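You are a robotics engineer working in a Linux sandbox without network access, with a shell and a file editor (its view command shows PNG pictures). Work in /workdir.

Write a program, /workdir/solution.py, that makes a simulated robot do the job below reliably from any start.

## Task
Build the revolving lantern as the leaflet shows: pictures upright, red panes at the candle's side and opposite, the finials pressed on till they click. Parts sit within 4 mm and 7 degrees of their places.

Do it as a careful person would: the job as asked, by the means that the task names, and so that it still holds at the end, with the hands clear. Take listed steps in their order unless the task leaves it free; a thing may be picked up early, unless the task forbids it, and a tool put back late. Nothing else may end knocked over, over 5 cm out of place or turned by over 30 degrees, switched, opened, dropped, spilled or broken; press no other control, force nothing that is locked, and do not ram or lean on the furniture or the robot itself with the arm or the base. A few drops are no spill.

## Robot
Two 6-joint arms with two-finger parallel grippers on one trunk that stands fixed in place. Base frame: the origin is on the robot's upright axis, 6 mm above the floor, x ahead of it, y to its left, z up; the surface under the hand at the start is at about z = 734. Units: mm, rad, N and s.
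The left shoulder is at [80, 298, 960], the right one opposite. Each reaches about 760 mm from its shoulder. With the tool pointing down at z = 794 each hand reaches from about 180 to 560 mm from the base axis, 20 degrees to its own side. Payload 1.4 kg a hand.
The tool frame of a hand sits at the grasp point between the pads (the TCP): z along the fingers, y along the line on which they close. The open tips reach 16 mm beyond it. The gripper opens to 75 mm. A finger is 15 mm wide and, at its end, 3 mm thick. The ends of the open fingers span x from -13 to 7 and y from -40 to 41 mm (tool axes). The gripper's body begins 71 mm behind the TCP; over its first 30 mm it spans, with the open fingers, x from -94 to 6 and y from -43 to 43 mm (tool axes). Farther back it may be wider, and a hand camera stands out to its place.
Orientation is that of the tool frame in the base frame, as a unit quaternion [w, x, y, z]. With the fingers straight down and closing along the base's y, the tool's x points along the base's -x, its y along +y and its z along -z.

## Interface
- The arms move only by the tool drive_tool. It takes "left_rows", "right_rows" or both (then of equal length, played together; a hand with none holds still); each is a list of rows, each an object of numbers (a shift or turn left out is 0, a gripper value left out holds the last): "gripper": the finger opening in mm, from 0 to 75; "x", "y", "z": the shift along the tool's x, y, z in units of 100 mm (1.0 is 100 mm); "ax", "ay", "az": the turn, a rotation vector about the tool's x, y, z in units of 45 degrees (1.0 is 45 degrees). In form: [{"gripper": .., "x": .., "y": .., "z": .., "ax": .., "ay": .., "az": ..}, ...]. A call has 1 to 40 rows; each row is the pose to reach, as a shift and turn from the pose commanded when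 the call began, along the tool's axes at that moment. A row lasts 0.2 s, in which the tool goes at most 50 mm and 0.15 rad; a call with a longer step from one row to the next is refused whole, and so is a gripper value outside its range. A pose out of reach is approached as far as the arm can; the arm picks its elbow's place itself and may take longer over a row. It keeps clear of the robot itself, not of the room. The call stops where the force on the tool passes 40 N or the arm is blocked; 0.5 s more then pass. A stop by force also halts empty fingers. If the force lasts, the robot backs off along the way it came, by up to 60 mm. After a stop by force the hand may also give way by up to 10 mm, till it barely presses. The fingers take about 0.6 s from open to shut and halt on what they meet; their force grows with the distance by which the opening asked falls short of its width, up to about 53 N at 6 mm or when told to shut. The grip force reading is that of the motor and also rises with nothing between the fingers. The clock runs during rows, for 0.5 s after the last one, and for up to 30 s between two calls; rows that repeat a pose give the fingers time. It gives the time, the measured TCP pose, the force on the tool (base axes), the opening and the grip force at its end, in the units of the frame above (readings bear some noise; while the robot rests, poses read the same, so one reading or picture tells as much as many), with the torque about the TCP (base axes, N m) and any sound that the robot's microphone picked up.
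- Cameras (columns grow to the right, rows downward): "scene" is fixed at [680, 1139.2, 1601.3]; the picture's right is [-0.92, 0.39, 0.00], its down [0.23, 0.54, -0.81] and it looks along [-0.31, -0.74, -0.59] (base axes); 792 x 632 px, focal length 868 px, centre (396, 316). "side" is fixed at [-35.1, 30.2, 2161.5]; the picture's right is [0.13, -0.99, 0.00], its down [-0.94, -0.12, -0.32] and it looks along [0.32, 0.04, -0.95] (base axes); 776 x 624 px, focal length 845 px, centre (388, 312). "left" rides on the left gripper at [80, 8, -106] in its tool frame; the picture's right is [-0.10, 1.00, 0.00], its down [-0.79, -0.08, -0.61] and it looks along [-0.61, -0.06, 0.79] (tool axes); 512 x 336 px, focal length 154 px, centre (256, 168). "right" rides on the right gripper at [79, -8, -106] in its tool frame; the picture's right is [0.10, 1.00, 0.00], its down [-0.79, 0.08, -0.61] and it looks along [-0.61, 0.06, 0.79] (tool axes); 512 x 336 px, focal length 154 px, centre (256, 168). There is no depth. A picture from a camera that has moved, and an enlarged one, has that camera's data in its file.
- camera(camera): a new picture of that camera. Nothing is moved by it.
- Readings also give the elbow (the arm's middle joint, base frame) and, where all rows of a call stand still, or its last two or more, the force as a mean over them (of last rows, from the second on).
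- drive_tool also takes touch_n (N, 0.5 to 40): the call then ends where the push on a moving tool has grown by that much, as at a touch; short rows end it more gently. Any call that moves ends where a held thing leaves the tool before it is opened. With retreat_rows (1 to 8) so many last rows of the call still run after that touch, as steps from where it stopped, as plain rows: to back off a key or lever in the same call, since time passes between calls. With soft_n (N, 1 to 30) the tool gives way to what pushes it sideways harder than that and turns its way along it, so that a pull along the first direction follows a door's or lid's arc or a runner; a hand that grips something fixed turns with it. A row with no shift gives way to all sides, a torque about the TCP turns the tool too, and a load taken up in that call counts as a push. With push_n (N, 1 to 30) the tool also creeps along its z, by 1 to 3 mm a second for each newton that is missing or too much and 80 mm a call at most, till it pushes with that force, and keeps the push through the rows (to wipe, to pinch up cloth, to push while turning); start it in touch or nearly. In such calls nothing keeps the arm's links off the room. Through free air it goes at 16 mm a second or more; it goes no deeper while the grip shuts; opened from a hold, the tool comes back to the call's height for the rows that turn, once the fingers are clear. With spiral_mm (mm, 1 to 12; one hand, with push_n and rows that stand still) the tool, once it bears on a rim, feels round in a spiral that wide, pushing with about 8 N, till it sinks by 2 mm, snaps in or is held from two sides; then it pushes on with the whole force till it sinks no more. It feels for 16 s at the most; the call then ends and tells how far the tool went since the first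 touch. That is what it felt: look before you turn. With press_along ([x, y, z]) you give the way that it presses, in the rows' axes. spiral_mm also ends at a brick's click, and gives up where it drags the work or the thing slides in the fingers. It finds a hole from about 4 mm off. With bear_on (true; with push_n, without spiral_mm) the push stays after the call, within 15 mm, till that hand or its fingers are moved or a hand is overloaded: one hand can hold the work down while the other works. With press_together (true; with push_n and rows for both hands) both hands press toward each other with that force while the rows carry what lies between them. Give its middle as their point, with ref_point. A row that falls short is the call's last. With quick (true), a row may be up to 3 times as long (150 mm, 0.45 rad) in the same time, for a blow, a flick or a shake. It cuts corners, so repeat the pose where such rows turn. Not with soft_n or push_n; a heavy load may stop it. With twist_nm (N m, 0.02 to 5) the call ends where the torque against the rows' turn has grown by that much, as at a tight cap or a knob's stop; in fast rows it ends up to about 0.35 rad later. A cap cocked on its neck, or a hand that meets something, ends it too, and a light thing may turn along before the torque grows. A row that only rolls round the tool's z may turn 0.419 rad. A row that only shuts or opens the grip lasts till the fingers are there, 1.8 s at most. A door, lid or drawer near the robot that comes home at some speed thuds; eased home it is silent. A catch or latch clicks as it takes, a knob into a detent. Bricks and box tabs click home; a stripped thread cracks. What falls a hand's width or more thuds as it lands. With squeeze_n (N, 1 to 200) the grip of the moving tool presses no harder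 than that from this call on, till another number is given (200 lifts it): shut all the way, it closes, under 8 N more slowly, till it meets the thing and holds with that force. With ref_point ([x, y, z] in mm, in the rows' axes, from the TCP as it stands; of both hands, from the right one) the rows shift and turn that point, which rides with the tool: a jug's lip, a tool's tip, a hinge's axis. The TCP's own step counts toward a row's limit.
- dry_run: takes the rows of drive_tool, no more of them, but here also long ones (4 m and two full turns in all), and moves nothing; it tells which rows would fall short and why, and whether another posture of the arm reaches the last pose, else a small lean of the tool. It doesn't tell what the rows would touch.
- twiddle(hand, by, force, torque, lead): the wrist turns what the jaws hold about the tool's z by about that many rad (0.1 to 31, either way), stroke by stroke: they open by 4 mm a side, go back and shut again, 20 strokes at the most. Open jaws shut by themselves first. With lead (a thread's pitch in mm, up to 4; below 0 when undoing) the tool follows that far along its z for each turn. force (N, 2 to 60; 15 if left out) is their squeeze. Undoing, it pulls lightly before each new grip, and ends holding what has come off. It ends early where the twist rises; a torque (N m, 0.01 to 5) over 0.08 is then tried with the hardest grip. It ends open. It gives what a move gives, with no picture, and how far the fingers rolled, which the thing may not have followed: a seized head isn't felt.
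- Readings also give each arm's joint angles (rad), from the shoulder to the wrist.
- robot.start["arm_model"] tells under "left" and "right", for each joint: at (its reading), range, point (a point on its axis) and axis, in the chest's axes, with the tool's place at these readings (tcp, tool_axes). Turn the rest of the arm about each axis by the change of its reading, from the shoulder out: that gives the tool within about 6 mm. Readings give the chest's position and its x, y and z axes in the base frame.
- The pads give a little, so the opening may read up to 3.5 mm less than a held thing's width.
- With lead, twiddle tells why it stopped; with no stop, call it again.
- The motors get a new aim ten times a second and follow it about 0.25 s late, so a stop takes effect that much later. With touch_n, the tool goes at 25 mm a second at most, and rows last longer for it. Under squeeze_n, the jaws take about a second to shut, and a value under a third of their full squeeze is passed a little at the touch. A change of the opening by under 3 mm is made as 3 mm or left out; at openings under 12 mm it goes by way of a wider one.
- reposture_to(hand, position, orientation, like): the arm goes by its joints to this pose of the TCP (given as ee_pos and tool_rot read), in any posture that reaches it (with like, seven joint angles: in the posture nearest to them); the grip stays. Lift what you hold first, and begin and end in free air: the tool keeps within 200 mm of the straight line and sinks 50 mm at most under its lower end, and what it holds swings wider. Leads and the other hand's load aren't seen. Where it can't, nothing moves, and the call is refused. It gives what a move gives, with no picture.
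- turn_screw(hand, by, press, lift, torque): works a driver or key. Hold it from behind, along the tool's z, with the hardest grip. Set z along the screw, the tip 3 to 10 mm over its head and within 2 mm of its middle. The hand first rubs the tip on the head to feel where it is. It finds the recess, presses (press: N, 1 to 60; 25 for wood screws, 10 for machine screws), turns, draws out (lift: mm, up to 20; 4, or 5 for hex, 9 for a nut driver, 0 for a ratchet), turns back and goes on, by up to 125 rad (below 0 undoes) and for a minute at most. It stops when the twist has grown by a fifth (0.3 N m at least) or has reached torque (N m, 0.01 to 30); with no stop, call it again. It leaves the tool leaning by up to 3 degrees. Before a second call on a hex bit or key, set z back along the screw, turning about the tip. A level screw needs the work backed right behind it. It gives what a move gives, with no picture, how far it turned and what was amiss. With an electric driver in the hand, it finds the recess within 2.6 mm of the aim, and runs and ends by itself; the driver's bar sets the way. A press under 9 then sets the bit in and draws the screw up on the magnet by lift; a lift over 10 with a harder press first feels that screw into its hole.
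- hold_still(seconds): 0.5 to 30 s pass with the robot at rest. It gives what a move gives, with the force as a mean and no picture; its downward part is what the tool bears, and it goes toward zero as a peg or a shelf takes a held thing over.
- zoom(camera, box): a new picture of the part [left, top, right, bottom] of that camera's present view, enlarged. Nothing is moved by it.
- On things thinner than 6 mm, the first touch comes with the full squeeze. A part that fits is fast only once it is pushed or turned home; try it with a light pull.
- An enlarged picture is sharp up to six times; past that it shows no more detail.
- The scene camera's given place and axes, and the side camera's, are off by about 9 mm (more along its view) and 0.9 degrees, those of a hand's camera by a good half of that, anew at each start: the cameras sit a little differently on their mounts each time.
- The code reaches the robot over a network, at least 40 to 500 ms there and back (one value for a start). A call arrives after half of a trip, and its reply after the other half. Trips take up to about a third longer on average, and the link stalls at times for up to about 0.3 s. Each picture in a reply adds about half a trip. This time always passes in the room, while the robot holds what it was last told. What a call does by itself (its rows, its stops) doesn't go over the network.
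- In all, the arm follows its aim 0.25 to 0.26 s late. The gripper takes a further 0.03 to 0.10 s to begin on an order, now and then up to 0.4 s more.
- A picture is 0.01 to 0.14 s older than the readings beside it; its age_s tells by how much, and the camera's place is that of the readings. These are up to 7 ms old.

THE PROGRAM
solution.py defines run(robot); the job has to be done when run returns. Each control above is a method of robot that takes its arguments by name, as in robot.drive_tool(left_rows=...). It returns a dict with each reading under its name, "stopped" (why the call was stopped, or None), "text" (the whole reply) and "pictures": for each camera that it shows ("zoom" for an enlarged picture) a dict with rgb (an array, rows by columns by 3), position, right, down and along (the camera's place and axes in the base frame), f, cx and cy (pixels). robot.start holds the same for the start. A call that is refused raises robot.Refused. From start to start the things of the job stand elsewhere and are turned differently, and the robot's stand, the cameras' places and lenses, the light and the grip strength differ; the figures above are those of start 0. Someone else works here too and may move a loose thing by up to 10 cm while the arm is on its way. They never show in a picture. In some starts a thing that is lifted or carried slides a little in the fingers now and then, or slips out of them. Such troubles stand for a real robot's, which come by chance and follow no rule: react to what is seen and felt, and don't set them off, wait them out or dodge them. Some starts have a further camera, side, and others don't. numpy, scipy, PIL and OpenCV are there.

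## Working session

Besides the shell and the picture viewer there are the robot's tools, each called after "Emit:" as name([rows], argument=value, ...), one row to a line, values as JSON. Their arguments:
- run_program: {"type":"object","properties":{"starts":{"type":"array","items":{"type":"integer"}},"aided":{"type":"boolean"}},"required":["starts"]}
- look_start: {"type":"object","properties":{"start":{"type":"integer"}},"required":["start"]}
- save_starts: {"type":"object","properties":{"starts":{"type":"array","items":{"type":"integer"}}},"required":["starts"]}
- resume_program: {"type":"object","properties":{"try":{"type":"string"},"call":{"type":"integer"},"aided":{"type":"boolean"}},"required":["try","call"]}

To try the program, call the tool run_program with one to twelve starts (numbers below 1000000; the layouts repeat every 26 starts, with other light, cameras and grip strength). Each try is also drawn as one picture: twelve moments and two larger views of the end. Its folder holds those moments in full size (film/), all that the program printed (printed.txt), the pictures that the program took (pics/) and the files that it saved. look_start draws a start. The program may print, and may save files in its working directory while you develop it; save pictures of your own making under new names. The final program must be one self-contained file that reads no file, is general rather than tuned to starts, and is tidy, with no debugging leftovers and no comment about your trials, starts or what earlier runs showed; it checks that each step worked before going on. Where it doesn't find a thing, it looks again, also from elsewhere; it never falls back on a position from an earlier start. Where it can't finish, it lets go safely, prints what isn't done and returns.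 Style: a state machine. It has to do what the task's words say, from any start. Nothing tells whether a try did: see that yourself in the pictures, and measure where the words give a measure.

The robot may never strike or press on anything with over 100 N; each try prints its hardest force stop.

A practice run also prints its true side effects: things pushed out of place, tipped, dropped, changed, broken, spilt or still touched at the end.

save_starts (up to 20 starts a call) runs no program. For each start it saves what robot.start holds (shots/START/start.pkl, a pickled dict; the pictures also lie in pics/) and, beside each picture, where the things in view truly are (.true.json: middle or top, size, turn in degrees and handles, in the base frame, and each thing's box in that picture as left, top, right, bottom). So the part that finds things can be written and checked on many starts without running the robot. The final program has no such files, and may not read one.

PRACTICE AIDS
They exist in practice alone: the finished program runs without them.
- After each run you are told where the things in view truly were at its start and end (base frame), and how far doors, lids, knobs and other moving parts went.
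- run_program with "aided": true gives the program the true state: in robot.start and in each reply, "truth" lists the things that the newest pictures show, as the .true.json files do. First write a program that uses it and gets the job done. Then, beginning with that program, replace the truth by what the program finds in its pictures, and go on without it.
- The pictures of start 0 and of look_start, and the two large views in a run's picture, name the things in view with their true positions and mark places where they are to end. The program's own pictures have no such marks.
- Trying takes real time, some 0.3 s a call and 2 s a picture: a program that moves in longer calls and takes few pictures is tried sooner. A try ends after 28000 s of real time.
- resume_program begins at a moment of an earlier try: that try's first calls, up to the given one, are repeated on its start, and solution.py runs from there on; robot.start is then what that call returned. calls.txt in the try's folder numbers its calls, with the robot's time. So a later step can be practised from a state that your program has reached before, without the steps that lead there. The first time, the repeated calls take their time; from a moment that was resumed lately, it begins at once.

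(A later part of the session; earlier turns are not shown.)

```bash
cd /workdir && wc -l src/*
```

```text
   129 src/10_geometry.py
    69 src/20_belief.py
   335 src/30_arm.py
   133 src/40_shape.py
   137 src/45_parts.py
   246 src/50_view.py
   389 src/55_scene.py
   364 src/60_plan.py
   313 src/70_work.py
   611 src/80_job.py
   139 src/90_dev.py
    59 src/kin.py
   108 src/vis0.py
  3032 total
```

```bash
cd /workdir && cat src/70_work*
```

```text
# ---------------------------------------------------------------- skills

WEIGHTS = {"base": 3.0, "candle": 0.15, "spindle": 0.6, "vane wheel": 0.15, "post": 0.35, "pane": 0.4,
           "top frame": 0.9, "finial": 0.35}
SWINGS = shift(z=8) @ turn("y", [0, -0.3, 0.3, -0.6, 0.6, -0.9, 0.9, -1.2, 1.2]) @ shift(z=-8)


class Worker:
    """The moves that the job is made of. Each checks its outcome and raises Trouble if it is wrong."""

    def __init__(self, scene):
        self.scene, self.planner = scene, Planner(scene)

    # ------------------------------------------------------------ getting about

    def travel(self, arm, goal, opening=None):
        widest = max(arm.opening, opening or 0)
        try:
            corners = self.planner.way(arm, goal, widest)
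        except NoWay:
            if not arm.other.held:
                arm.other.glide(self.planner.way(arm.other, self.rest(arm.other), arm.other.opening))
            corners = self.planner.way(arm, goal, widest, 10)
        arm.glide(corners, opening)

    @staticmethod
    def rest(arm):
        """The posture in which an arm is high and swung out of every camera's way."""
        return np.array([1.35 * np.sign(arm.linkage.root[1]), -0.1, 1.35, 1.5, 0, 0])

    def park(self, *arms):
        for arm in arms:
            if norm(arm.q - self.rest(arm)) > 0.2 and not arm.held:
                self.travel(arm, self.rest(arm))

    def make_room(self, arm, postures):
        """Sends the other arm away if it is near these postures."""
        balls = self.planner.all_balls
        if ball_gap(balls(arm, postures), balls(arm.other, arm.other.q)).min() < 45:
            self.park(arm.other)

    def face(self, arm, things, **options):
        """Takes an arm's camera to where it sees the things."""
        points = np.vstack([moved(thing.world(), thing.shape.balls)[::4, :3] for thing in things])
        self.travel(arm, self.planner.viewpoint(arm, points, things, **options), 75)

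    def back_off(self, arm):
        """Checks whether the hand still holds its thing, and takes it away from anything close by."""
        if arm.held:
            arm.grip(0)
            if arm.opening < 0.4 * arm.held_width:
                arm.held.forget()
                arm.held, arm.load = None, 0.0
        self.rise_clear(arm)

    def rise_clear(self, arm):
        load = arm.held and (arm.held, arm.held.value)
        if self.planner.clearance(arm, arm.q, arm.opening, load) < 8:
            q, inside = arm.joints(shift(z=np.arange(10, 190, 10)) @ arm.tool())
            q = q[:max(1, np.argmin(np.r_[inside, -1] > 0))]
            arm.follow(q[:np.argmax(np.minimum(self.planner.clearance(arm, q, arm.opening, load), 15)) + 1])

    # ------------------------------------------------------------ taking things

    def relocate(self, camera, thing):
        """Makes sure where a thing is before the fingers go down to it."""
        scene, before, missing = self.scene, thing.world(), thing
        if thing.name == "finial" and thing.parent is scene.table:
            spot = shift(*thing.middle()[:2], thing.corners()[:, 2].min())
            found = scene.identify(camera, thing, spot @ turn("z", yaw_of(before)) @ thing.rests)
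        elif scene.family(thing) == [scene.base]:
            found = scene.identify(camera, thing, before[None])
        else:
            carriers = [thing.parent] if isinstance(thing.parent, Thing) else []
            scene.unsettle(thing, 0.2)
            *carried, found = scene.look([camera], [*carriers, thing], thing.corners(), 40)
            missing = thing.parent if carried == [False] else thing
        if not found:
            missing.lost = True
            scene.find(camera.take(), missing)
            raise Trouble(f"the {missing.name} is not where it was")
        change = to_step(inv(before) @ thing.world())
        if norm(change[:3]) > 20 or norm(change[3:]) > 0.25:
            raise Trouble(f"the {thing.name} lies otherwise than planned for")
        if thing.parent is scene.pane_rack:     # the jaws are to set it upright, since a leaning pane jams in its slot
            thing.value = shift(*apply(thing.value, 11 * UP) - 11 * UP) @ turn("z", yaw_of(thing.value))

    def approach(self, plan):
        """Brings the fingers over a thing, looks at it, and goes down to the grip."""
        arm, thing, how = plan.arm, plan.thing, plan.how

        def tool(height):
            return shift(z=height) @ thing.world() @ plan.entry

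        postures = arm.solve(tool(np.array([how.lift, 0])))
        self.make_room(arm, postures)
        self.travel(arm, postures[0], how.width + how.gap)
        self.relocate(arm.camera, thing)
        bias = np.zeros(6)
        for top, bottom in (how.lift, how.lift - 18), (how.lift - 6, 3), (18, 0), (18, 0), (18, 0):
            arm.stroke(*tool(np.array([top, bottom])) @ from_step(-bias), 0.5)
            miss = to_step(inv(tool(bottom)) @ arm.tool())
            bias += 0.6 * miss
            if norm(miss[:3]) > 12:
                raise Trouble(f"the fingers don't get to the {thing.name}")
            if bottom == 0 and norm(miss[:3]) < 2:
                break

    def grasp(self, plan):
        arm, thing, how = plan.arm, plan.thing, plan.how
        self.approach(plan)
        for opening in () if np.allclose(plan.entry, plan.grip) else how.width + np.arange(24, 0, -3.4):
            arm.grip(opening)
        arm.grip(0)
        if not max(how.width - 4.5, 1) < arm.opening < how.width + 4:
            arm.grip(arm.opening + 12)
            arm.line(shift(z=how.lift) @ arm.tool(), 7)
            raise Trouble(f"the fingers missed the {thing.name}")
        held = inv(arm.tool()) @ thing.world()
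        step = to_step(held @ plan.entry) * [1, 0, 1, 0, 1, 0]
        thing.put(arm.hand, arm.tool() @ from_step(step) @ inv(plan.grip), spread([2, 1, 2], 0.04), arm.tool())
        arm.held, arm.held_width, arm.heard = thing, arm.opening, ""

    def pick(self, plan):
        """Takes a thing and lifts it. If its rack comes along, it is put down again."""
        scene, arm, thing = self.scene, plan.arm, plan.thing
        carrier, place = thing.parent, thing.value
        self.grasp(plan)
        arm.load, start = WEIGHTS[thing.name], arm.tool()
        arm.line(shift(z=plan.how.lift) @ arm.tool(), 7)
        scene.unsettle(thing, 0.3)
        if arm.opening < 0.4 * arm.held_width:
            raise Trouble(f"the {thing.name} has slipped out of the fingers")
        if carrier is not scene.table and scene.has_risen(arm.camera, carrier, arm.tool() @ inv(start)):
            arm.line(start, 5)
            self.release(arm, carrier, carrier.world() @ place, plan.how.lift)
            scene.unsettle(carrier, 0.5)
            raise Trouble(f"the {carrier.name} hangs on the {thing.name}")
        if scene.look([arm.camera], [thing]) == [False]:
            self.find_in_fingers(arm, [arm.camera])
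        self.rise_clear(arm)

    def find_in_fingers(self, arm, cameras):
        """Finds a held thing that has swung far round between the pads."""
        poses = arm.tool() @ SWINGS @ arm.held.value
        views = [camera.take_of(np.vstack(apply(poses, arm.held.shape.corners)), 10) for camera in cameras]
        if not self.scene.seek(views, arm.held, arm.hand, poses):
            raise Trouble(f"the {arm.held.name} is not seen in the fingers")

    # ------------------------------------------------------------ putting things in their seats

    def carry(self, plan):
        """Brings the held thing over its seat, with the other hand's camera watching."""
        arm, seat, goal = plan.arm, plan.seat, plan.goal()
        postures = arm.solve(shift(z=[seat.depth, seat.spare, seat.depth + HOVER]) @ goal @ plan.grip)
        if not seat.rims:
            self.make_room(arm, postures)
            self.scene.check_table()
            self.travel(arm, postures[-1])
            return
        balls = plan.thing.shape.balls[:, :3]
        lowest = balls[balls[:, 2] < balls[:, 2].min() + 1]
        points = np.vstack([part[np.linspace(0, len(part) - 1, 12).astype(int)] for part in (lowest, balls)])
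        points = apply(shift(z=seat.depth) @ goal, points)
        across = points.mean(0) - (arm.tool(postures[0]) @ arm.camera.value)[:3, 3]
        lookout = self.planner.viewpoint(arm.other, points, [plan.thing], across, postures)
        self.travel(arm.other, lookout, 75)
        self.scene.check_table()
        self.travel(arm, postures[-1])
        if norm(arm.other.q - lookout) > 0.1:
            self.travel(arm.other, lookout)

    def watch(self, plan):
        """Looks at a part and at what is round its seat; tells whether the part is found."""
        scene, part, seat = self.scene, plan.thing, plan.seat
        places = np.vstack([part.corners(), part.corners() - min(2 * seat.depth, 40) * UP])
        carriers = [seat.on] if isinstance(seat.on, Thing) else []
        for carrier in carriers:
            scene.unsettle(carrier, 0.04)
        *carried, found = scene.look(plan.cameras(), [*carriers, part], places)
        if carried == [False]:
            seat.on.lost = True
            raise Trouble(f"the {seat.on.name} is not where it was")
        return found

    def insert(self, plan):
        """Lowers the held part into its seat, in strokes that each make up for the last ones' misses."""
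        arm, part, seat = plan.arm, plan.thing, plan.seat
        bias, tip, rims, first_goal = np.zeros(6), shift(z=seat.tip), list(seat.rims), plan.goal()

        def tool(height, aside=(0, 0)):
            return shift(*aside, height) @ plan.goal() @ tip @ from_step(-bias) @ inv(part.value @ tip)

        def stroke(rim, depth, aside=(0, 0)):
            arm.stroke(tool(rim + 18, aside), tool(rim - depth, aside), 0.6)
            return to_step(inv(shift(*aside, rim - depth) @ plan.goal() @ tip) @ part.world() @ tip)

        def seen(share):
            """How far the part is beside its seat, and how high over it."""
            self.scene.unsettle(part, share)
            if not self.watch(plan):
                self.find_in_fingers(arm, plan.cameras())
            if norm((plan.goal() - first_goal)[:2, 3]) > 20:
                raise Trouble(f"{seat.name} has shifted")
            x, y, z = ((part.world() - plan.goal()) @ tip)[:3, 3]
            return np.hypot(x, y), z

        seen(0.4)
        for _ in range(4):
            bias += 0.8 * stroke(seat.depth, -5)
            if not rims or seen(0.08)[0] < 6:
                break
        else:
            raise Trouble(f"the {part.name} does not get over {seat.name}")
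        failures = 0
        while rims:
            aside = 0.5 * np.sqrt(max(failures - 2, 0)) * np.array([np.cos(2.4 * failures), np.sin(2.4 * failures)])
            bias += 0.4 * stroke(rims[0], 6, aside) * [1, 1, 0, 1, 1, 1]
            beside, height = seen(0.08)
            if height < rims[0] - 2.5 and beside < 7:
                rims.pop(0)
            elif (failures := failures + 1) > 12:
                raise Trouble(f"the {part.name} does not go into {seat.name}")
        arm.line(tool(seat.spare - 1.5), 5)
        if seat.rims and not seat.unsnapped and (part.world() - plan.goal())[2, 3] > seat.spare + 1.5:
            arm.press(7)

    def release(self, arm, carrier, world, lift):
        """Lets go of the held thing, which is expected to settle at that pose, and rises clear of it."""
        thing = arm.held
        arm.relax()
        arm.grip(arm.opening + 15)
        arm.held = None
        thing.put(carrier, world, np.zeros(6))
        self.scene.unsettle(thing, 0.3)
        arm.line(shift(z=lift) @ arm.tool(), 7)

    def leave(self, plan):
        """Lets go of a part in its seat and checks that it sits there. A snap fit held from above is pressed home first."""
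        arm, part, seat = plan.arm, plan.thing, plan.seat
        pressed = seat.unsnapped and arm.tool()[2, 2] < -0.83
        for force in (15, 22, 28, 34) if pressed else ():
            if not arm.clicked():
                arm.press(force)
        self.release(arm, seat.on, plan.goal(), 36)
        seat.unsnapped &= not arm.clicked()
        if not self.watch(plan):
            part.lost = True
            raise Trouble(f"the {part.name} did not stay at {seat.name}")
        if seat.on is not self.scene.base or not seat.rims:
            seat.part = part
        elif seat.holds(part):
            seat.take(part)
        else:
            raise Trouble(f"the {part.name} does not sit right at {seat.name}")
        if pressed and seat.unsnapped:
            raise Trouble(f"the finial on {seat.name} does not click")

    def press_home(self, seat):
        """Takes a finial that rests on its peg from above, and presses it home."""
        plan = self.planner.transfer(seat.part, Seat(seat.name, seat.on, seat.part.value[None]))
        if plan is None:
            raise Trouble(f"no hand reaches the finial on {seat.name}")
        self.grasp(plan)
        self.leave(dataclasses.replace(plan, seat=seat))

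    def set_down(self, plan):
        """Puts the held thing down without looking."""
        arm = plan.arm
        self.travel(arm, arm.solve(shift(z=plan.seat.depth + HOVER) @ plan.goal() @ plan.grip))
        arm.line(plan.goal() @ plan.grip, 5)
        self.release(arm, plan.seat.on, plan.goal(), 36)

    def abandon(self, arm):
        """Lowers the held thing where it is, as far as there is room, and lets go."""
        poses = shift(z=-np.arange(0, 500, 4)) @ arm.tool()
        q, inside = arm.joints(poses)
        room = self.planner.clearance(arm, q, arm.opening, (arm.held, arm.held.value))
        arm.line(poses[np.argmin((inside > 0.05) & (room > 8))], 8)
        self.release(arm, self.scene.table, arm.held.world(), 36)

    # ------------------------------------------------------------ sliding things over the table

    def drag(self, plan, way):
        """Spreads the fingertips in a hole of a thing that is too far to take, and draws it nearer by the vector way."""
        arm, thing = plan.arm, plan.thing
        self.approach(plan)
        arm.grip(24)
        arm.line(shift(*way) @ arm.tool(), 5, push=3)
        arm.relax()
        arm.grip(0)
        arm.line(arm.tool() @ shift(z=-45), 8)
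        if not self.scene.identify(arm.camera, thing, pose(None, np.outer([0.6, 0.85, 0.35, 0.1], way)) @ thing.world()):
            raise Trouble(f"the {thing.name} is not where it was drawn to")

    def slide(self, plan, way):
        """Grips a thing and slides it over the table, through the poses of a straight way."""
        arm, thing, table = plan.arm, plan.thing, self.scene.table
        self.make_room(arm, arm.solve(way @ plan.grip))
        self.grasp(plan)
        aim = way[-1] @ inv(thing.value)
        try:
            arm.line(aim, 8)
            arm.line(shift(*0.8 * (aim - arm.tool())[:2, 3]) @ aim, 5)
        finally:
            there = inv(table.world()) @ thing.world()
            self.release(arm, table, table.world() @ shift(*there[:2, 3]) @ turn("z", yaw_of(there)), plan.how.lift)
        for part in self.scene.family(thing)[1:]:
            part.doubt(spread([6, 0.5, 0], [0.03, 0, 0]), part.world())
        if not self.scene.identify(arm.camera, thing, thing.world() @ shift(x=[0, -15, 15])):
            raise Trouble(f"the {thing.name} is not where it was slid to")
```

```bash
cd /workdir && cat src/80_job*
```

```text
# ---------------------------------------------------------------- the lantern

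class Lantern:
    """The seats of the parts. Pane k stands between posts k and k + 1; the even ones face the candle's side."""

    def __init__(self, base):
        def seat(name, place, turns, **sizes):
            return Seat(name, base, place @ turned(turns), **sizes)

        self.candle = seat("the candle's well", shift(*WELL, 5), 24, rims=(15,), spare=4)
        self.spindle = seat("the centre hole", shift(z=6), 24, rims=(14,))
        self.wheel = seat("the spindle", shift(z=68), 24, rims=(75, 41), tip=34)
        self.posts = [seat(f"socket {k + 1}", shift(*CORNERS[k], 6), 4, rims=(14,)) for k in range(4)]
        self.panes = [seat(f"side {k + 1}", QUARTERS[k] @ shift(0, 56, 20), 2, rims=(147, 124)) for k in range(4)]
        self.frame = seat("the pegs", shift(z=144.3), 4, rims=(23,))
        self.finials = [seat(f"peg {k + 1}", shift(*CORNERS[k], 155), 24, rims=(12,), unsnapped=True) for k in range(4)]

    def seats(self):
        return [self.candle, self.spindle, self.wheel, *self.posts, *self.panes, self.frame, *self.finials]


# ---------------------------------------------------------------- the job

EASY = 5.0      # a transfer that costs more is strained or crowded, and worth some preparing
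RACK_RIM = np.c_[round_rectangle(52, 62, 8), np.full(16, 10)]


class State(enum.Enum):
    SURVEY = enum.auto()
    DECIDE = enum.auto()
    SEARCH = enum.auto()
    EXAMINE = enum.auto()
    CALIBRATE = enum.auto()
    CHOOSE_SITE = enum.auto()
    CLEAR_SITE = enum.auto()
    PLACE_BASE = enum.auto()
    DRAW_BASE = enum.auto()
    FIT_CANDLE = enum.auto()
    FIT_SPINDLE = enum.auto()
    FIT_WHEEL = enum.auto()
    FIT_POST = enum.auto()
    SORT_PANES = enum.auto()
    FIT_PANE = enum.auto()
    PULL_RACK = enum.auto()
    RETURN_RACK = enum.auto()
    FIT_FRAME = enum.auto()
    FIT_FINIAL = enum.auto()
    PRESS_FINIAL = enum.auto()
    PICK = enum.auto()
    CARRY = enum.auto()
    INSERT = enum.auto()
    LET_GO = enum.auto()
    INSPECT = enum.auto()
    RECOVER = enum.auto()
    FINISH = enum.auto()
    DONE = enum.auto()


class Job:
    """The state machine. Each state is the method of its name, which returns the next state.

    DECIDE chooses the first of the leaflet's steps that isn't done. That step's state plans one transfer,
    which PICK, CARRY, INSERT and LET_GO carry out. Trouble in any state leads to RECOVER.
    """

    def __init__(self, robot):
        self.robot, self.scene = robot, Scene(robot)
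        self.worker = Worker(self.scene)
        self.planner, self.lantern = self.worker.planner, Lantern(self.scene.base)
        self.state = State.SURVEY
        self.plan = self.origin = None      # the transfer in hand, and the seat that its thing came from
        self.deliveries = 0                 # how often that transfer's seat has been tried
        self.troubles = 0                   # since the last thing that worked
        self.visits = collections.Counter()     # by state
        self.shifts = collections.Counter()     # by thing
        self.presses = collections.Counter()    # by seat
        self.uncalibrated = list(self.scene.arms)
        self.site = self.table_top = self.rack_home = self.red_panes = None
        self.rack_returned = self.inspected = False

    def run(self):
        while self.state is not State.DONE:
            self.step()

    def step(self):
        state = self.state
        self.visits[state] += 1
        self.planner.daring = ramp(self.troubles, 0.5, 3)
        self.planner.headroom = 150 * (self.site is None and (self.scene.post_rack.lost or self.scene.pane_rack.lost))
        try:
            self.state = getattr(self, state.name.lower())()
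        except Exception as trouble:
            print(f"{state.name}: {trouble}")
            self.troubles += 1
            self.state = State.RECOVER if self.troubles < 12 else State.FINISH

    def progress(self):
        self.troubles, self.inspected = 0, False
        return State.DECIDE

    def decide(self):
        lantern = self.lantern
        if self.visits[State.DECIDE] > 160:
            return State.FINISH
        if self.plan and self.plan.arm.held:
            return State.CARRY
        if self.uncalibrated and not self.scene.base.lost:
            return State.CALIBRATE
        if self.fallen():
            return State.EXAMINE
        if self.missing():
            return State.SEARCH
        if self.site is None:
            return State.CHOOSE_SITE
        if self.unpressed():
            return State.PRESS_FINIAL
        if all(seat.part for seat in lantern.panes) and self.rack_is_away():
            if self.troubles < 3 or all(seat.part for seat in lantern.finials):
                return State.RETURN_RACK
        for seats, state in (([self.site], State.CLEAR_SITE), ([lantern.candle], State.FIT_CANDLE),
                             ([lantern.spindle], State.FIT_SPINDLE), ([lantern.wheel], State.FIT_WHEEL),
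                             (lantern.posts, State.FIT_POST), (lantern.panes, State.FIT_PANE),
                             ([lantern.frame], State.FIT_FRAME), (lantern.finials, State.FIT_FINIAL)):
            if not all(seat.part for seat in seats):
                return state
        return State.FINISH if self.inspected else State.INSPECT

    # ------------------------------------------------------------ finding things

    def lost(self):
        return [thing for thing in self.scene.things if thing.lost and thing.rests is not None]

    def missing(self):
        """The lost things that the job can't do without."""
        scene = self.scene
        fixtures = [scene.leaflet, scene.post_rack] + [scene.pane_rack] * (self.rack_home is None)
        return [thing for thing in self.lost() if thing not in fixtures or len(scene.family(thing)) > 1]

    def fallen(self):
        return [thing for thing in self.scene.on_table() if thing.fallen]

    def nearest_arm(self, place):
        """The arm nearest to a place, of those whose hand is empty."""
        return min(self.scene.arms, key=lambda arm: (bool(arm.held), norm(arm.linkage.root - place)))

    def search_with(self, cameras):
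        """Looks for the lost things. Large ones come first, so that pieces of them aren't taken for small ones."""
        for large, camera in itertools.product((True, False), cameras):
            if things := [thing for thing in self.lost() if (thing.shape.radius > 90) == large]:
                view = camera.take()
                self.scene.balance(view)
                self.scene.align(camera)
                for thing in things:
                    self.scene.find(view, thing)

    def survey(self):
        for arm in self.scene.arms:
            arm.anchor(self.robot.start)
        self.worker.park(*self.scene.arms)
        self.search_with(self.scene.fixed)
        return State.DECIDE

    def calibrate(self):
        """Views of the base from several postures tell how an arm differs from its readings."""
        scene = self.scene
        arm, good = min(self.uncalibrated, key=lambda a: norm(a.linkage.root - scene.base.middle())), 0
        for number in range(9):
            self.worker.face(arm, [scene.base], roll=0.3 + 0.35 * min(number, 4), margin=50)
            if good == 0:
                scene.check_table()
            good += scene.look([arm.camera], [scene.base]) == [True]
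            if number == 0:
                scene.balance(arm.camera.take())
                scene.look_at_fingers(arm)
            if good > 2:
                self.search_with([arm.camera])
            if good == 5:
                self.uncalibrated.remove(arm)
                self.worker.park(arm)
                return self.progress()
        scene.base.lost = True
        raise Trouble(f"the {arm.side} camera does not find the base")

    def trace(self, thing, carrier, world):
        """Looks whether a lost thing is at a pose in a rack or in the lantern."""
        if thing.lost and carrier is not self.scene.table and not carrier.lost:
            arm = self.nearest_arm(world[:3, 3])
            thing.parent, thing.value = carrier, inv(carrier.world()) @ world
            self.worker.face(arm, [thing])
            if not self.scene.seek([arm.camera.take_of(thing.corners(), 30)], thing, carrier, [world]):
                thing.forget()

    def check_rack(self, rack):
        """A part that has fallen over its rack may have knocked others out."""
        arm, family = self.nearest_arm(rack.middle()), self.scene.family(rack)
        self.worker.face(arm, family)
        found = self.scene.look([arm.camera], family)
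        for part, there in zip(family[1:], found[1:]) if found[0] else ():
            part.lost = there is False
            self.trace(part, rack, part.world())

    def search(self):
        """Looks for lost things where they were handled, with the fixed cameras, and with the hands' from place to place."""
        scene, plan = self.scene, self.plan
        if plan:
            self.trace(plan.thing, self.origin.on, self.origin.goals()[0])
            if plan.thing.lost and self.origin.rims:
                self.check_rack(self.origin.on)
            self.trace(plan.thing, plan.seat.on, plan.goal())
        if self.missing():
            self.worker.park(*scene.arms)
            self.search_with(scene.fixed)
        for x, y in zip(*grid([350, 520], [0, -220, 220, -420, 420])):
            if self.missing():
                spots = around(80) + [x, y, scene.table_z() + 10]
                arm = self.nearest_arm(spots[0])
                with contextlib.suppress(NoWay):
                    self.worker.park(arm.other)
                    self.worker.travel(arm, self.planner.viewpoint(arm, spots, distance=350, margin=60), 75)
                    self.search_with([arm.camera])
        if self.missing() and not (plan and plan.arm.held):
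            raise Trouble("not found: " + ", ".join(thing.name for thing in self.missing()))
        return State.DECIDE if self.inspected else State.INSPECT

    def examine(self):
        """Looks from two sides at how a fallen thing lies."""
        scene, thing = self.scene, self.fallen()[0]
        arm = self.nearest_arm(thing.middle())
        self.worker.face(arm, [thing])
        thing.lost = True
        scene.find(arm.camera.take(), thing)
        if not thing.lost:
            self.worker.face(arm, [thing], across=thing.middle() - arm.camera.world()[:3, 3])
            thing.lost = scene.look([arm.camera], [thing]) == [False]
        if thing.lost:
            raise Trouble(f"the {thing.name} is not where it seemed to lie")
        thing.fallen = False
        return State.DECIDE

    def inspect(self):
        """Looks the lantern over. A seat is open again if two views show its part amiss, and none shows it in place."""
        scene, plan, seats = self.scene, self.plan, self.lantern.seats()
        if plan and plan.seat in seats and plan.thing.rides_on(scene.base):
            plan.seat.part = plan.thing
        for seat in seats:
            if seat.part and not seat.part.rides_on(scene.base):
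                self.reopen(seat)
        faults = {seat: [] for seat in seats if seat.part and not scene.base.lost}
        for arm in itertools.islice(itertools.cycle([arm for arm in scene.arms if not arm.held]), 3):
            if faults:
                self.look_over(arm, faults)
        for seat, sightings in faults.items():
            if len(sightings) >= 2 * seat.part.firm:
                seat.part.lost = not any(sightings)
                self.reopen(seat)
        self.inspected = True
        return State.DECIDE

    def look_over(self, arm, faults):
        """Strikes off the seats that one view shows to be in order. For the others it notes whether the part was seen."""
        scene, parts = self.scene, [seat.part for seat in faults]
        self.worker.face(arm, parts, margin=40)
        view = arm.camera.take_of(np.vstack([part.corners() for part in parts]), 45)
        scene.unsettle(scene.base, 0.04)
        for seat in list(faults) if scene.observe([view], scene.base) else ():
            before, part = scene.belief.save(), seat.part
            found = scene.observe([view], part, 70 if part.firm else 20)
            in_place = found and seat.holds(part)
            if part.firm:
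                scene.belief.restore(before)
            if in_place or found is None and part.firm and not faults[seat]:
                seat.take(part)
                del faults[seat]
            elif found is not None:
                faults[seat].append(found)

    def reopen(self, seat):
        seat.part.firm = False
        seat.part, seat.unsnapped = None, seat in self.lantern.finials

    # ------------------------------------------------------------ one transfer

    def undertake(self, plan):
        self.plan, self.deliveries = plan, 0
        thing, scene = plan.thing, self.scene
        rims = {scene.post_rack: (14,), scene.pane_rack: (23,)}.get(thing.parent, ())
        self.origin = Seat("the place it came from", thing.parent, thing.value[None], rims=rims)
        return State.PICK

    def pick(self):
        self.scene.check_table()
        self.worker.pick(self.plan)
        return State.CARRY

    def carry(self):
        """Takes the held thing to its seat. If it doesn't get in there, it is put back to be taken anew."""
        arm, thing = self.plan.arm, self.plan.thing
        self.planner.daring = min(self.planner.daring + 0.4, 1)
        plan = self.deliveries < 3 and self.planner.onward(arm, self.plan.seat) or self.way_out(arm)
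        if not plan:
            raise Trouble(f"the {thing.name} can't be put anywhere as it is held")
        self.plan, self.deliveries = plan, self.deliveries + 1
        self.worker.carry(plan)
        return State.INSERT

    def way_out(self, arm):
        """A plan to put the held thing back, or else on the table, from where a pane could not be taken again."""
        plan = self.planner.onward(arm, self.origin)
        return plan or arm.held.name != "pane" and self.planner.onward(arm, self.free_spots(arm.held))

    def insert(self):
        self.worker.insert(self.plan)
        return State.LET_GO

    def let_go(self):
        self.shifts[self.plan.thing] += 1
        self.worker.leave(self.plan)
        if self.plan.seat is self.origin:
            raise Trouble(f"the {self.plan.thing.name} had to be put back")
        return self.progress()

    # ------------------------------------------------------------ making room

    def loose(self):
        scene = self.scene
        fixtures = scene.base, scene.leaflet, scene.post_rack, scene.pane_rack
        return [thing for thing in scene.known() if thing.parent is scene.table and thing not in fixtures]

    def inside_table(self, places):
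        """How far places are within the outline of all that first stood on the table."""
        return -(places[..., :2] @ self.table_top[:, :2].T + self.table_top[:, 2]).max(-1)
< truncated lines 334-340 >
...       here = here @ turn("z", np.arctan2(here[2, 1], here[2, 0]) - np.arctan2(*thing.world()[2, 1::-1]))
        x, y = grid(np.arange(220, 600, 12), np.arange(-560, 600, 12))
        middle = apply(here, thing.shape.middle)
        radius = norm((apply(here, thing.shape.corners) - middle)[:, :2]).max()
        balls = np.c_[x, y, 0 * x + scene.table_z(), 0 * x + radius][:, None]
        with supposed([scene.outline], there=thing is not scene.base):
            room = self.planner.gap(balls, [thing])
        if zone is not None:
            room = np.minimum(room, (cdist(balls[:, 0, :2], zone[:, :2]) - zone[:, 3]).min(1) - radius)
        inside = self.inside_table(balls[:, 0]) - 0.4 * radius
        costs = 4 * ramp(room + radius / 4, 60, 20) + 2 * ramp(inside, 25, 0) + norm(balls[:, 0, :3] - thing.middle()) / 400
        left, best = np.flatnonzero((room + radius / 4 > 22) & (inside > 0)), []
        while len(left) and len(best) < 40:
            best.append(left[costs[left].argmin()])
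            left = left[np.hypot(x[left] - x[best[-1]], y[left] - y[best[-1]]) > 40]
        spot, angle = grid(np.array(best, int), ALL_WAYS[::2])
        poses = shift(x[spot], y[spot]) @ turn("z", angle) @ shift(*-middle[:2]) @ here
        return Seat("a free spot", scene.table, poses, costs[spot])

    def lay_down(self, thing, zone=None, seat=None, most=np.inf):
        """A plan to move a thing to a free spot from which it gets to its seat at less than some cost."""
        spots, base, outline = self.free_spots(thing, zone), self.scene.base, self.scene.outline
        place = {"finial": (56, 56, 155), "top frame": (0, 0, 145), "vane wheel": (0, 0, 110)}.get(thing.name, (0, 0, 25))
        seat = seat or Seat("its seat", base, inv(base.world()) @ outline.world() @ shift(*place) @ turned(24), rims=(23,))
        with supposed([outline], there=thing.name == "finial"):
            onward = self.planner.prospects(thing, spots.goals(), seat)
        spots.costs = spots.costs + np.where(onward < most, 2 * onward, np.inf if zone is None else 50)
        return self.planner.transfer(thing, spots)

    def set_aside(self, zone, margin):
        """A plan to move one loose thing away from a zone of balls, if there is any."""
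        things = [thing for thing in self.loose() if thing.gap(zone) < margin]
        plan = first(self.lay_down(thing, zone) for thing in things)
        if things and plan is None:
            raise Trouble(f"the {things[0].name} can't be moved out of the way")
        return plan

    def choose_site(self):
        """Finds a place for the base that both arms reach, clear of the racks."""
        scene = self.scene
        on_table = [thing for thing in scene.known() if thing.parent is scene.table]
        self.table_top = ConvexHull(np.vstack([thing.corners()[:, :2] for thing in on_table])).equations
        x, y = grid(np.arange(320, 470, 10), np.arange(-60, 120, 10))
        sites = shift(x, y)
        balls = moved(scene.table.world() @ sites, scene.base.shape.balls)
        room = self.planner.gap(balls, [scene.base, *self.loose()])
        costs = ((x - 365) / 60) ** 2 + (y / 70) ** 2 + 12 * ramp(room, 70, 10) ** 2
        costs += 0.5 * sum(thing.gap(balls) < 22 for thing in self.loose())
        costs += 6 * ramp(self.inside_table(balls).min(1), -5, -70) ** 2
        best = costs.argmin()
        angle, quarter = grid([0, -0.1, 0.1], SQUARE_WAYS)
        self.site = Seat("the site", scene.table, sites[best] @ turn("z", angle + quarter), 10 * np.abs(angle))
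        scene.outline.parent, scene.outline.value = scene.table, sites[best]
        return State.CLEAR_SITE

    def clear_site(self):
        """Moves what lies on the site, and finials that the lantern would keep the hands from."""
        scene = self.scene

        def blocked(finial):
            with supposed([scene.outline], there=True), supposed([scene.base, scene.spindle, *scene.posts], there=False):
                return all(self.planner.grip_costs(arm, finial, handling(finial)).min() > EASY - 1 for arm in scene.arms)

        plan = self.set_aside(moved(scene.outline.world(), scene.base.shape.balls), 18) or first(
            self.lay_down(finial, most=EASY - 1) for finial in scene.finials if self.shifts[finial] < 2 and blocked(finial))
        return self.undertake(plan) if plan else State.PLACE_BASE

    def place_base(self):
        plan = self.planner.transfer(self.scene.base, self.site)
        return self.undertake(plan) if plan else State.DRAW_BASE

    def draw_base(self):
        """Hooks a base that is too far to lift and draws it a little toward an arm, or first clears its way."""
        base, how = self.scene.base, hooking()
        arm = self.nearest_arm(base.middle())
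        costs = self.planner.grip_costs(arm, base, how)
        way = 60 * unit((arm.linkage.root - base.middle()) * [1, 1, 0])
        if not np.isfinite(costs.min()) or self.shifts[base] > 4:
            raise Trouble("the base is out of reach")
        if clearing := self.set_aside(moved(shift(*0.7 * way) @ base.world(), base.shape.balls), 5):
            return self.undertake(clearing)
        self.shifts[base] += 1
        self.scene.check_table()
        self.worker.drag(Transfer(costs.min(), arm, base, how, costs.argmin()), way)
        return self.progress()

    # ------------------------------------------------------------ the leaflet's steps

    def unused(self, things):
        return [thing for thing in things if all(seat.part is not thing for seat in self.lantern.seats())]

    def handiest(self, choices):
        """Of (things, seat) pairs, the first easy transfer, or else the cheapest one."""
        plans = []
        for things, seat in choices:
            plans.append(cheapest(self.planner.transfer(thing, seat) for thing in things))
            if plans[-1] and plans[-1].cost < EASY:
                return plans[-1]
        return cheapest(plans)

    def fit(self, things, *seats):
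        """Plans to bring one of the things to one of the seats, or first to a handier place on the table."""
        things = self.unused(things)
        plan = self.handiest((things, seat) for seat in seats)
        loose = [thing for thing in things if thing.parent is not self.scene.post_rack and self.shifts[thing] < 4]
        if plan is None or plan.cost > EASY:
            plan = first(self.lay_down(thing, seat=seats[0], most=EASY - 1) for thing in loose) or plan
        plan = plan or first(self.lay_down(thing, seat=seats[0]) for thing in loose)
        if plan is None:
            for thing in loose:
                thing.lost |= thing.parent is self.scene.table
            raise Trouble(f"no {things[0].name} can be brought to {seats[0].name}")
        return self.undertake(plan)

    def open_seats(self, seats, supply):
        """The seats without a part, those first that are farthest from the arm beside the supply."""
        root = self.nearest_arm(supply.middle()).linkage.root
        return sorted((seat for seat in seats if not seat.part), key=lambda seat: -norm(seat.where()[:3, 3] - root))

    def fit_candle(self):
        return self.fit([self.scene.candle], self.lantern.candle)

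    def fit_spindle(self):
        return self.fit([self.scene.spindle], self.lantern.spindle)

    def fit_wheel(self):
        return self.fit([self.scene.wheel], self.lantern.wheel)

    def fit_post(self):
        return self.fit(self.scene.posts, *self.open_seats(self.lantern.posts, self.scene.post_rack))

    def sort_panes(self):
        """Looks at the panes in their rack till two of them are clearly the red ones."""
        scene, arm = self.scene, self.nearest_arm(self.scene.pane_rack.middle())
        samples = [[0.5] * 3 for _ in scene.panes]
        for _ in range(5):
            spots = np.vstack([apply(pane.world(), PANE_GROUND[::4]) for pane in scene.panes])
            self.worker.travel(arm, self.planner.viewpoint(arm, spots, scene.panes, margin=45), 75)
            if not scene.identify(arm.camera, scene.pane_rack, scene.pane_rack.world() @ shift(y=[0, -12, 12])):
                raise Trouble("the pane rack is not where it was")
            view = arm.camera.take_of(spots, 40)
            for pane, sample in zip(scene.panes, samples):
                if scene.observe([view], pane):
                    sample += list(scene.redness(view, pane))
            redness = np.array([np.mean(sample) for sample in samples])
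            if np.diff(np.sort(redness))[1] > 0.4:
                self.red_panes = [scene.panes[k] for k in np.argsort(redness)[2:]]
                return self.progress()
        raise Trouble("the panes' colours are not clear")

    def panes_for(self, seat):
        red = seat in self.lantern.panes[::2]
        return [pane for pane in self.unused(self.scene.panes) if (pane in self.red_panes) == red]

    def fit_pane(self):
        if self.red_panes is None:
            return State.SORT_PANES
        plan = self.handiest((self.panes_for(seat), seat) for seat in self.open_seats(self.lantern.panes, self.scene.pane_rack))
        if plan and (plan.cost < EASY or self.troubles > 3 or self.rack_is_away()):
            return self.undertake(plan)
        return State.PULL_RACK

    def fit_frame(self):
        return self.fit([self.scene.frame], self.lantern.frame)

    def fit_finial(self):
        seats = sorted((seat for seat in self.lantern.finials if not seat.part), key=lambda seat: -seat.where()[0, 3])
        return self.fit(self.scene.finials, *seats)

    def unpressed(self):
        return [seat for seat in self.lantern.finials if seat.part and seat.unsnapped and self.presses[seat] < 4]

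    def press_finial(self):
        """A finial that lay on its side needs a new grip to be pressed home."""
        seat = self.unpressed()[0]
        self.presses[seat] += 1
        self.worker.press_home(seat)
        return self.progress()

    # ------------------------------------------------------------ a pane rack that stands too far away

    def rack_is_away(self):
        off = np.zeros(6) if self.rack_home is None else to_step(inv(self.rack_home) @ self.scene.pane_rack.value)
        mm, rad = (42, 0.44) if self.rack_returned else (20, 0.25)
        return norm(off[:2]) > mm or abs(off[5]) > rad

    def plan_slide(self, goals, costs):
        """The best way to slide the pane rack to one of some poses on the table, once loose things are cleared."""
        scene, rack = self.scene, self.scene.pane_rack
        goals, costs = goals[np.argsort(costs)[:160]], np.sort(costs)[:160]
        ways = scene.table.world() @ np.array([between(rack.value, goal, np.linspace(0.2, 1, 7)) for goal in goals])
        zones = moved(ways, RACK_RIM).reshape(len(goals), -1, 4)
        costs += self.planner.crowding(self.planner.gap(zones, scene.family(rack) + self.loose()))
        costs += 2 * sum(thing.gap(zones) < 8 for thing in self.loose())
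        sideways = np.abs((inv(rack.value) @ goals)[:, 0, 3] - (inv(goals) @ rack.value)[:, 0, 3]) / 2
        choices = [(handling(rack), costs)] + [(towing(pane), costs + sideways / 3) for pane in scene.family(rack)[1:]]
        with supposed(self.loose(), there=False):
            plans = (self.planner.transfer(rack, Seat("the rack's place", scene.table, goals, cost, sliding=True), how)
                     for how, cost in choices)
            return next(plans) or cheapest(plans)

    def slide_rack(self, plan, home):
        """Slides the pane rack, or first clears its way."""
        way = between(plan.thing.world() @ plan.entry @ inv(plan.grip), plan.goal(), np.linspace(0, 1, 12))
        hand = self.planner.all_balls(plan.arm, plan.arm.solve(way @ plan.grip)).reshape(-1, 4)
        hand = hand[hand[:, 2] - hand[:, 3] < self.scene.table_z() + 30]
        if clearing := self.set_aside(np.vstack([moved(way[1:], RACK_RIM).reshape(-1, 4), hand]), 6):
            return self.undertake(clearing)
        self.scene.check_table()
        self.worker.slide(plan, way)
        self.rack_returned = home
        return self.progress()

    def pull_rack(self):
        """Draws the rack nearer, to where the panes that are still in it can be taken."""
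        scene, rack = self.scene, self.scene.pane_rack
        if self.rack_home is None:
            self.rack_home = rack.value
        x, y = (self.nearest_arm(rack.middle()).linkage.root - rack.middle())[:2]
        way, far, angle = grid(np.arctan2(y, x) + np.linspace(-1, 1, 7), np.arange(25, 330, 20), np.linspace(-0.5, 0.5, 5))
        goals = shift(far * np.cos(way), far * np.sin(way)) @ rack.value @ turn("z", angle)
        costs = far / 100 + np.abs(angle) + np.where(self.inside_table(goals[:, :3, 3]) > 50, 0, np.inf)
        for seat in self.open_seats(self.lantern.panes, rack):
            for pane in self.panes_for(seat):
                if pane.parent is rack:
                    costs += np.minimum(self.planner.prospects(pane, scene.table.world() @ goals @ pane.value, seat), 20) / 2
        plan = self.plan_slide(goals, costs)
        if plan is None:
            raise Trouble("the pane rack can't be drawn nearer")
        return self.slide_rack(plan, home=False)

    def return_rack(self):
        """Slides the rack back to where it stood, or as near to that as the arm reaches."""
        way, far, angle = grid(ALL_WAYS[::3], [4, 18, 32], [0, -0.17, 0.17, -0.34, 0.34])
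        plan = self.plan_slide(self.rack_home @ shift(far * np.cos(way), far * np.sin(way)) @ turn("z", angle),
                               (far / 18) ** 2 + (angle / 0.2) ** 2)
        if plan is None:
            raise Trouble("the pane rack can't be slid back")
        return self.slide_rack(plan, home=True)

    # ------------------------------------------------------------ trouble, and the end

    def recover(self):
        """Finds out what the hands still hold and lifts them clear."""
        self.inspected = False
        for arm in self.scene.arms:
            self.worker.back_off(arm)
        return State.SEARCH

    def finish(self):
        """Sets down what a hand still holds, takes the hands away and tells what isn't done."""
        for arm in self.scene.arms:
                self.worker.back_off(arm)
                if plan := arm.held and self.way_out(arm):
                    self.worker.set_down(plan)
                if arm.held:
                    self.worker.abandon(arm)
                self.worker.park(arm)
        for seat in self.lantern.seats():
            if not seat.part:
                print(f"Not done: no part sits at {seat.name}.")
            elif seat.unsnapped:
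                print(f"Not done: the finial on {seat.name} has not clicked.")
        if self.rack_is_away():
            print("Not done: the pane rack is not back in its place.")
        return State.DONE


def run(robot):
    Job(robot).run()
```

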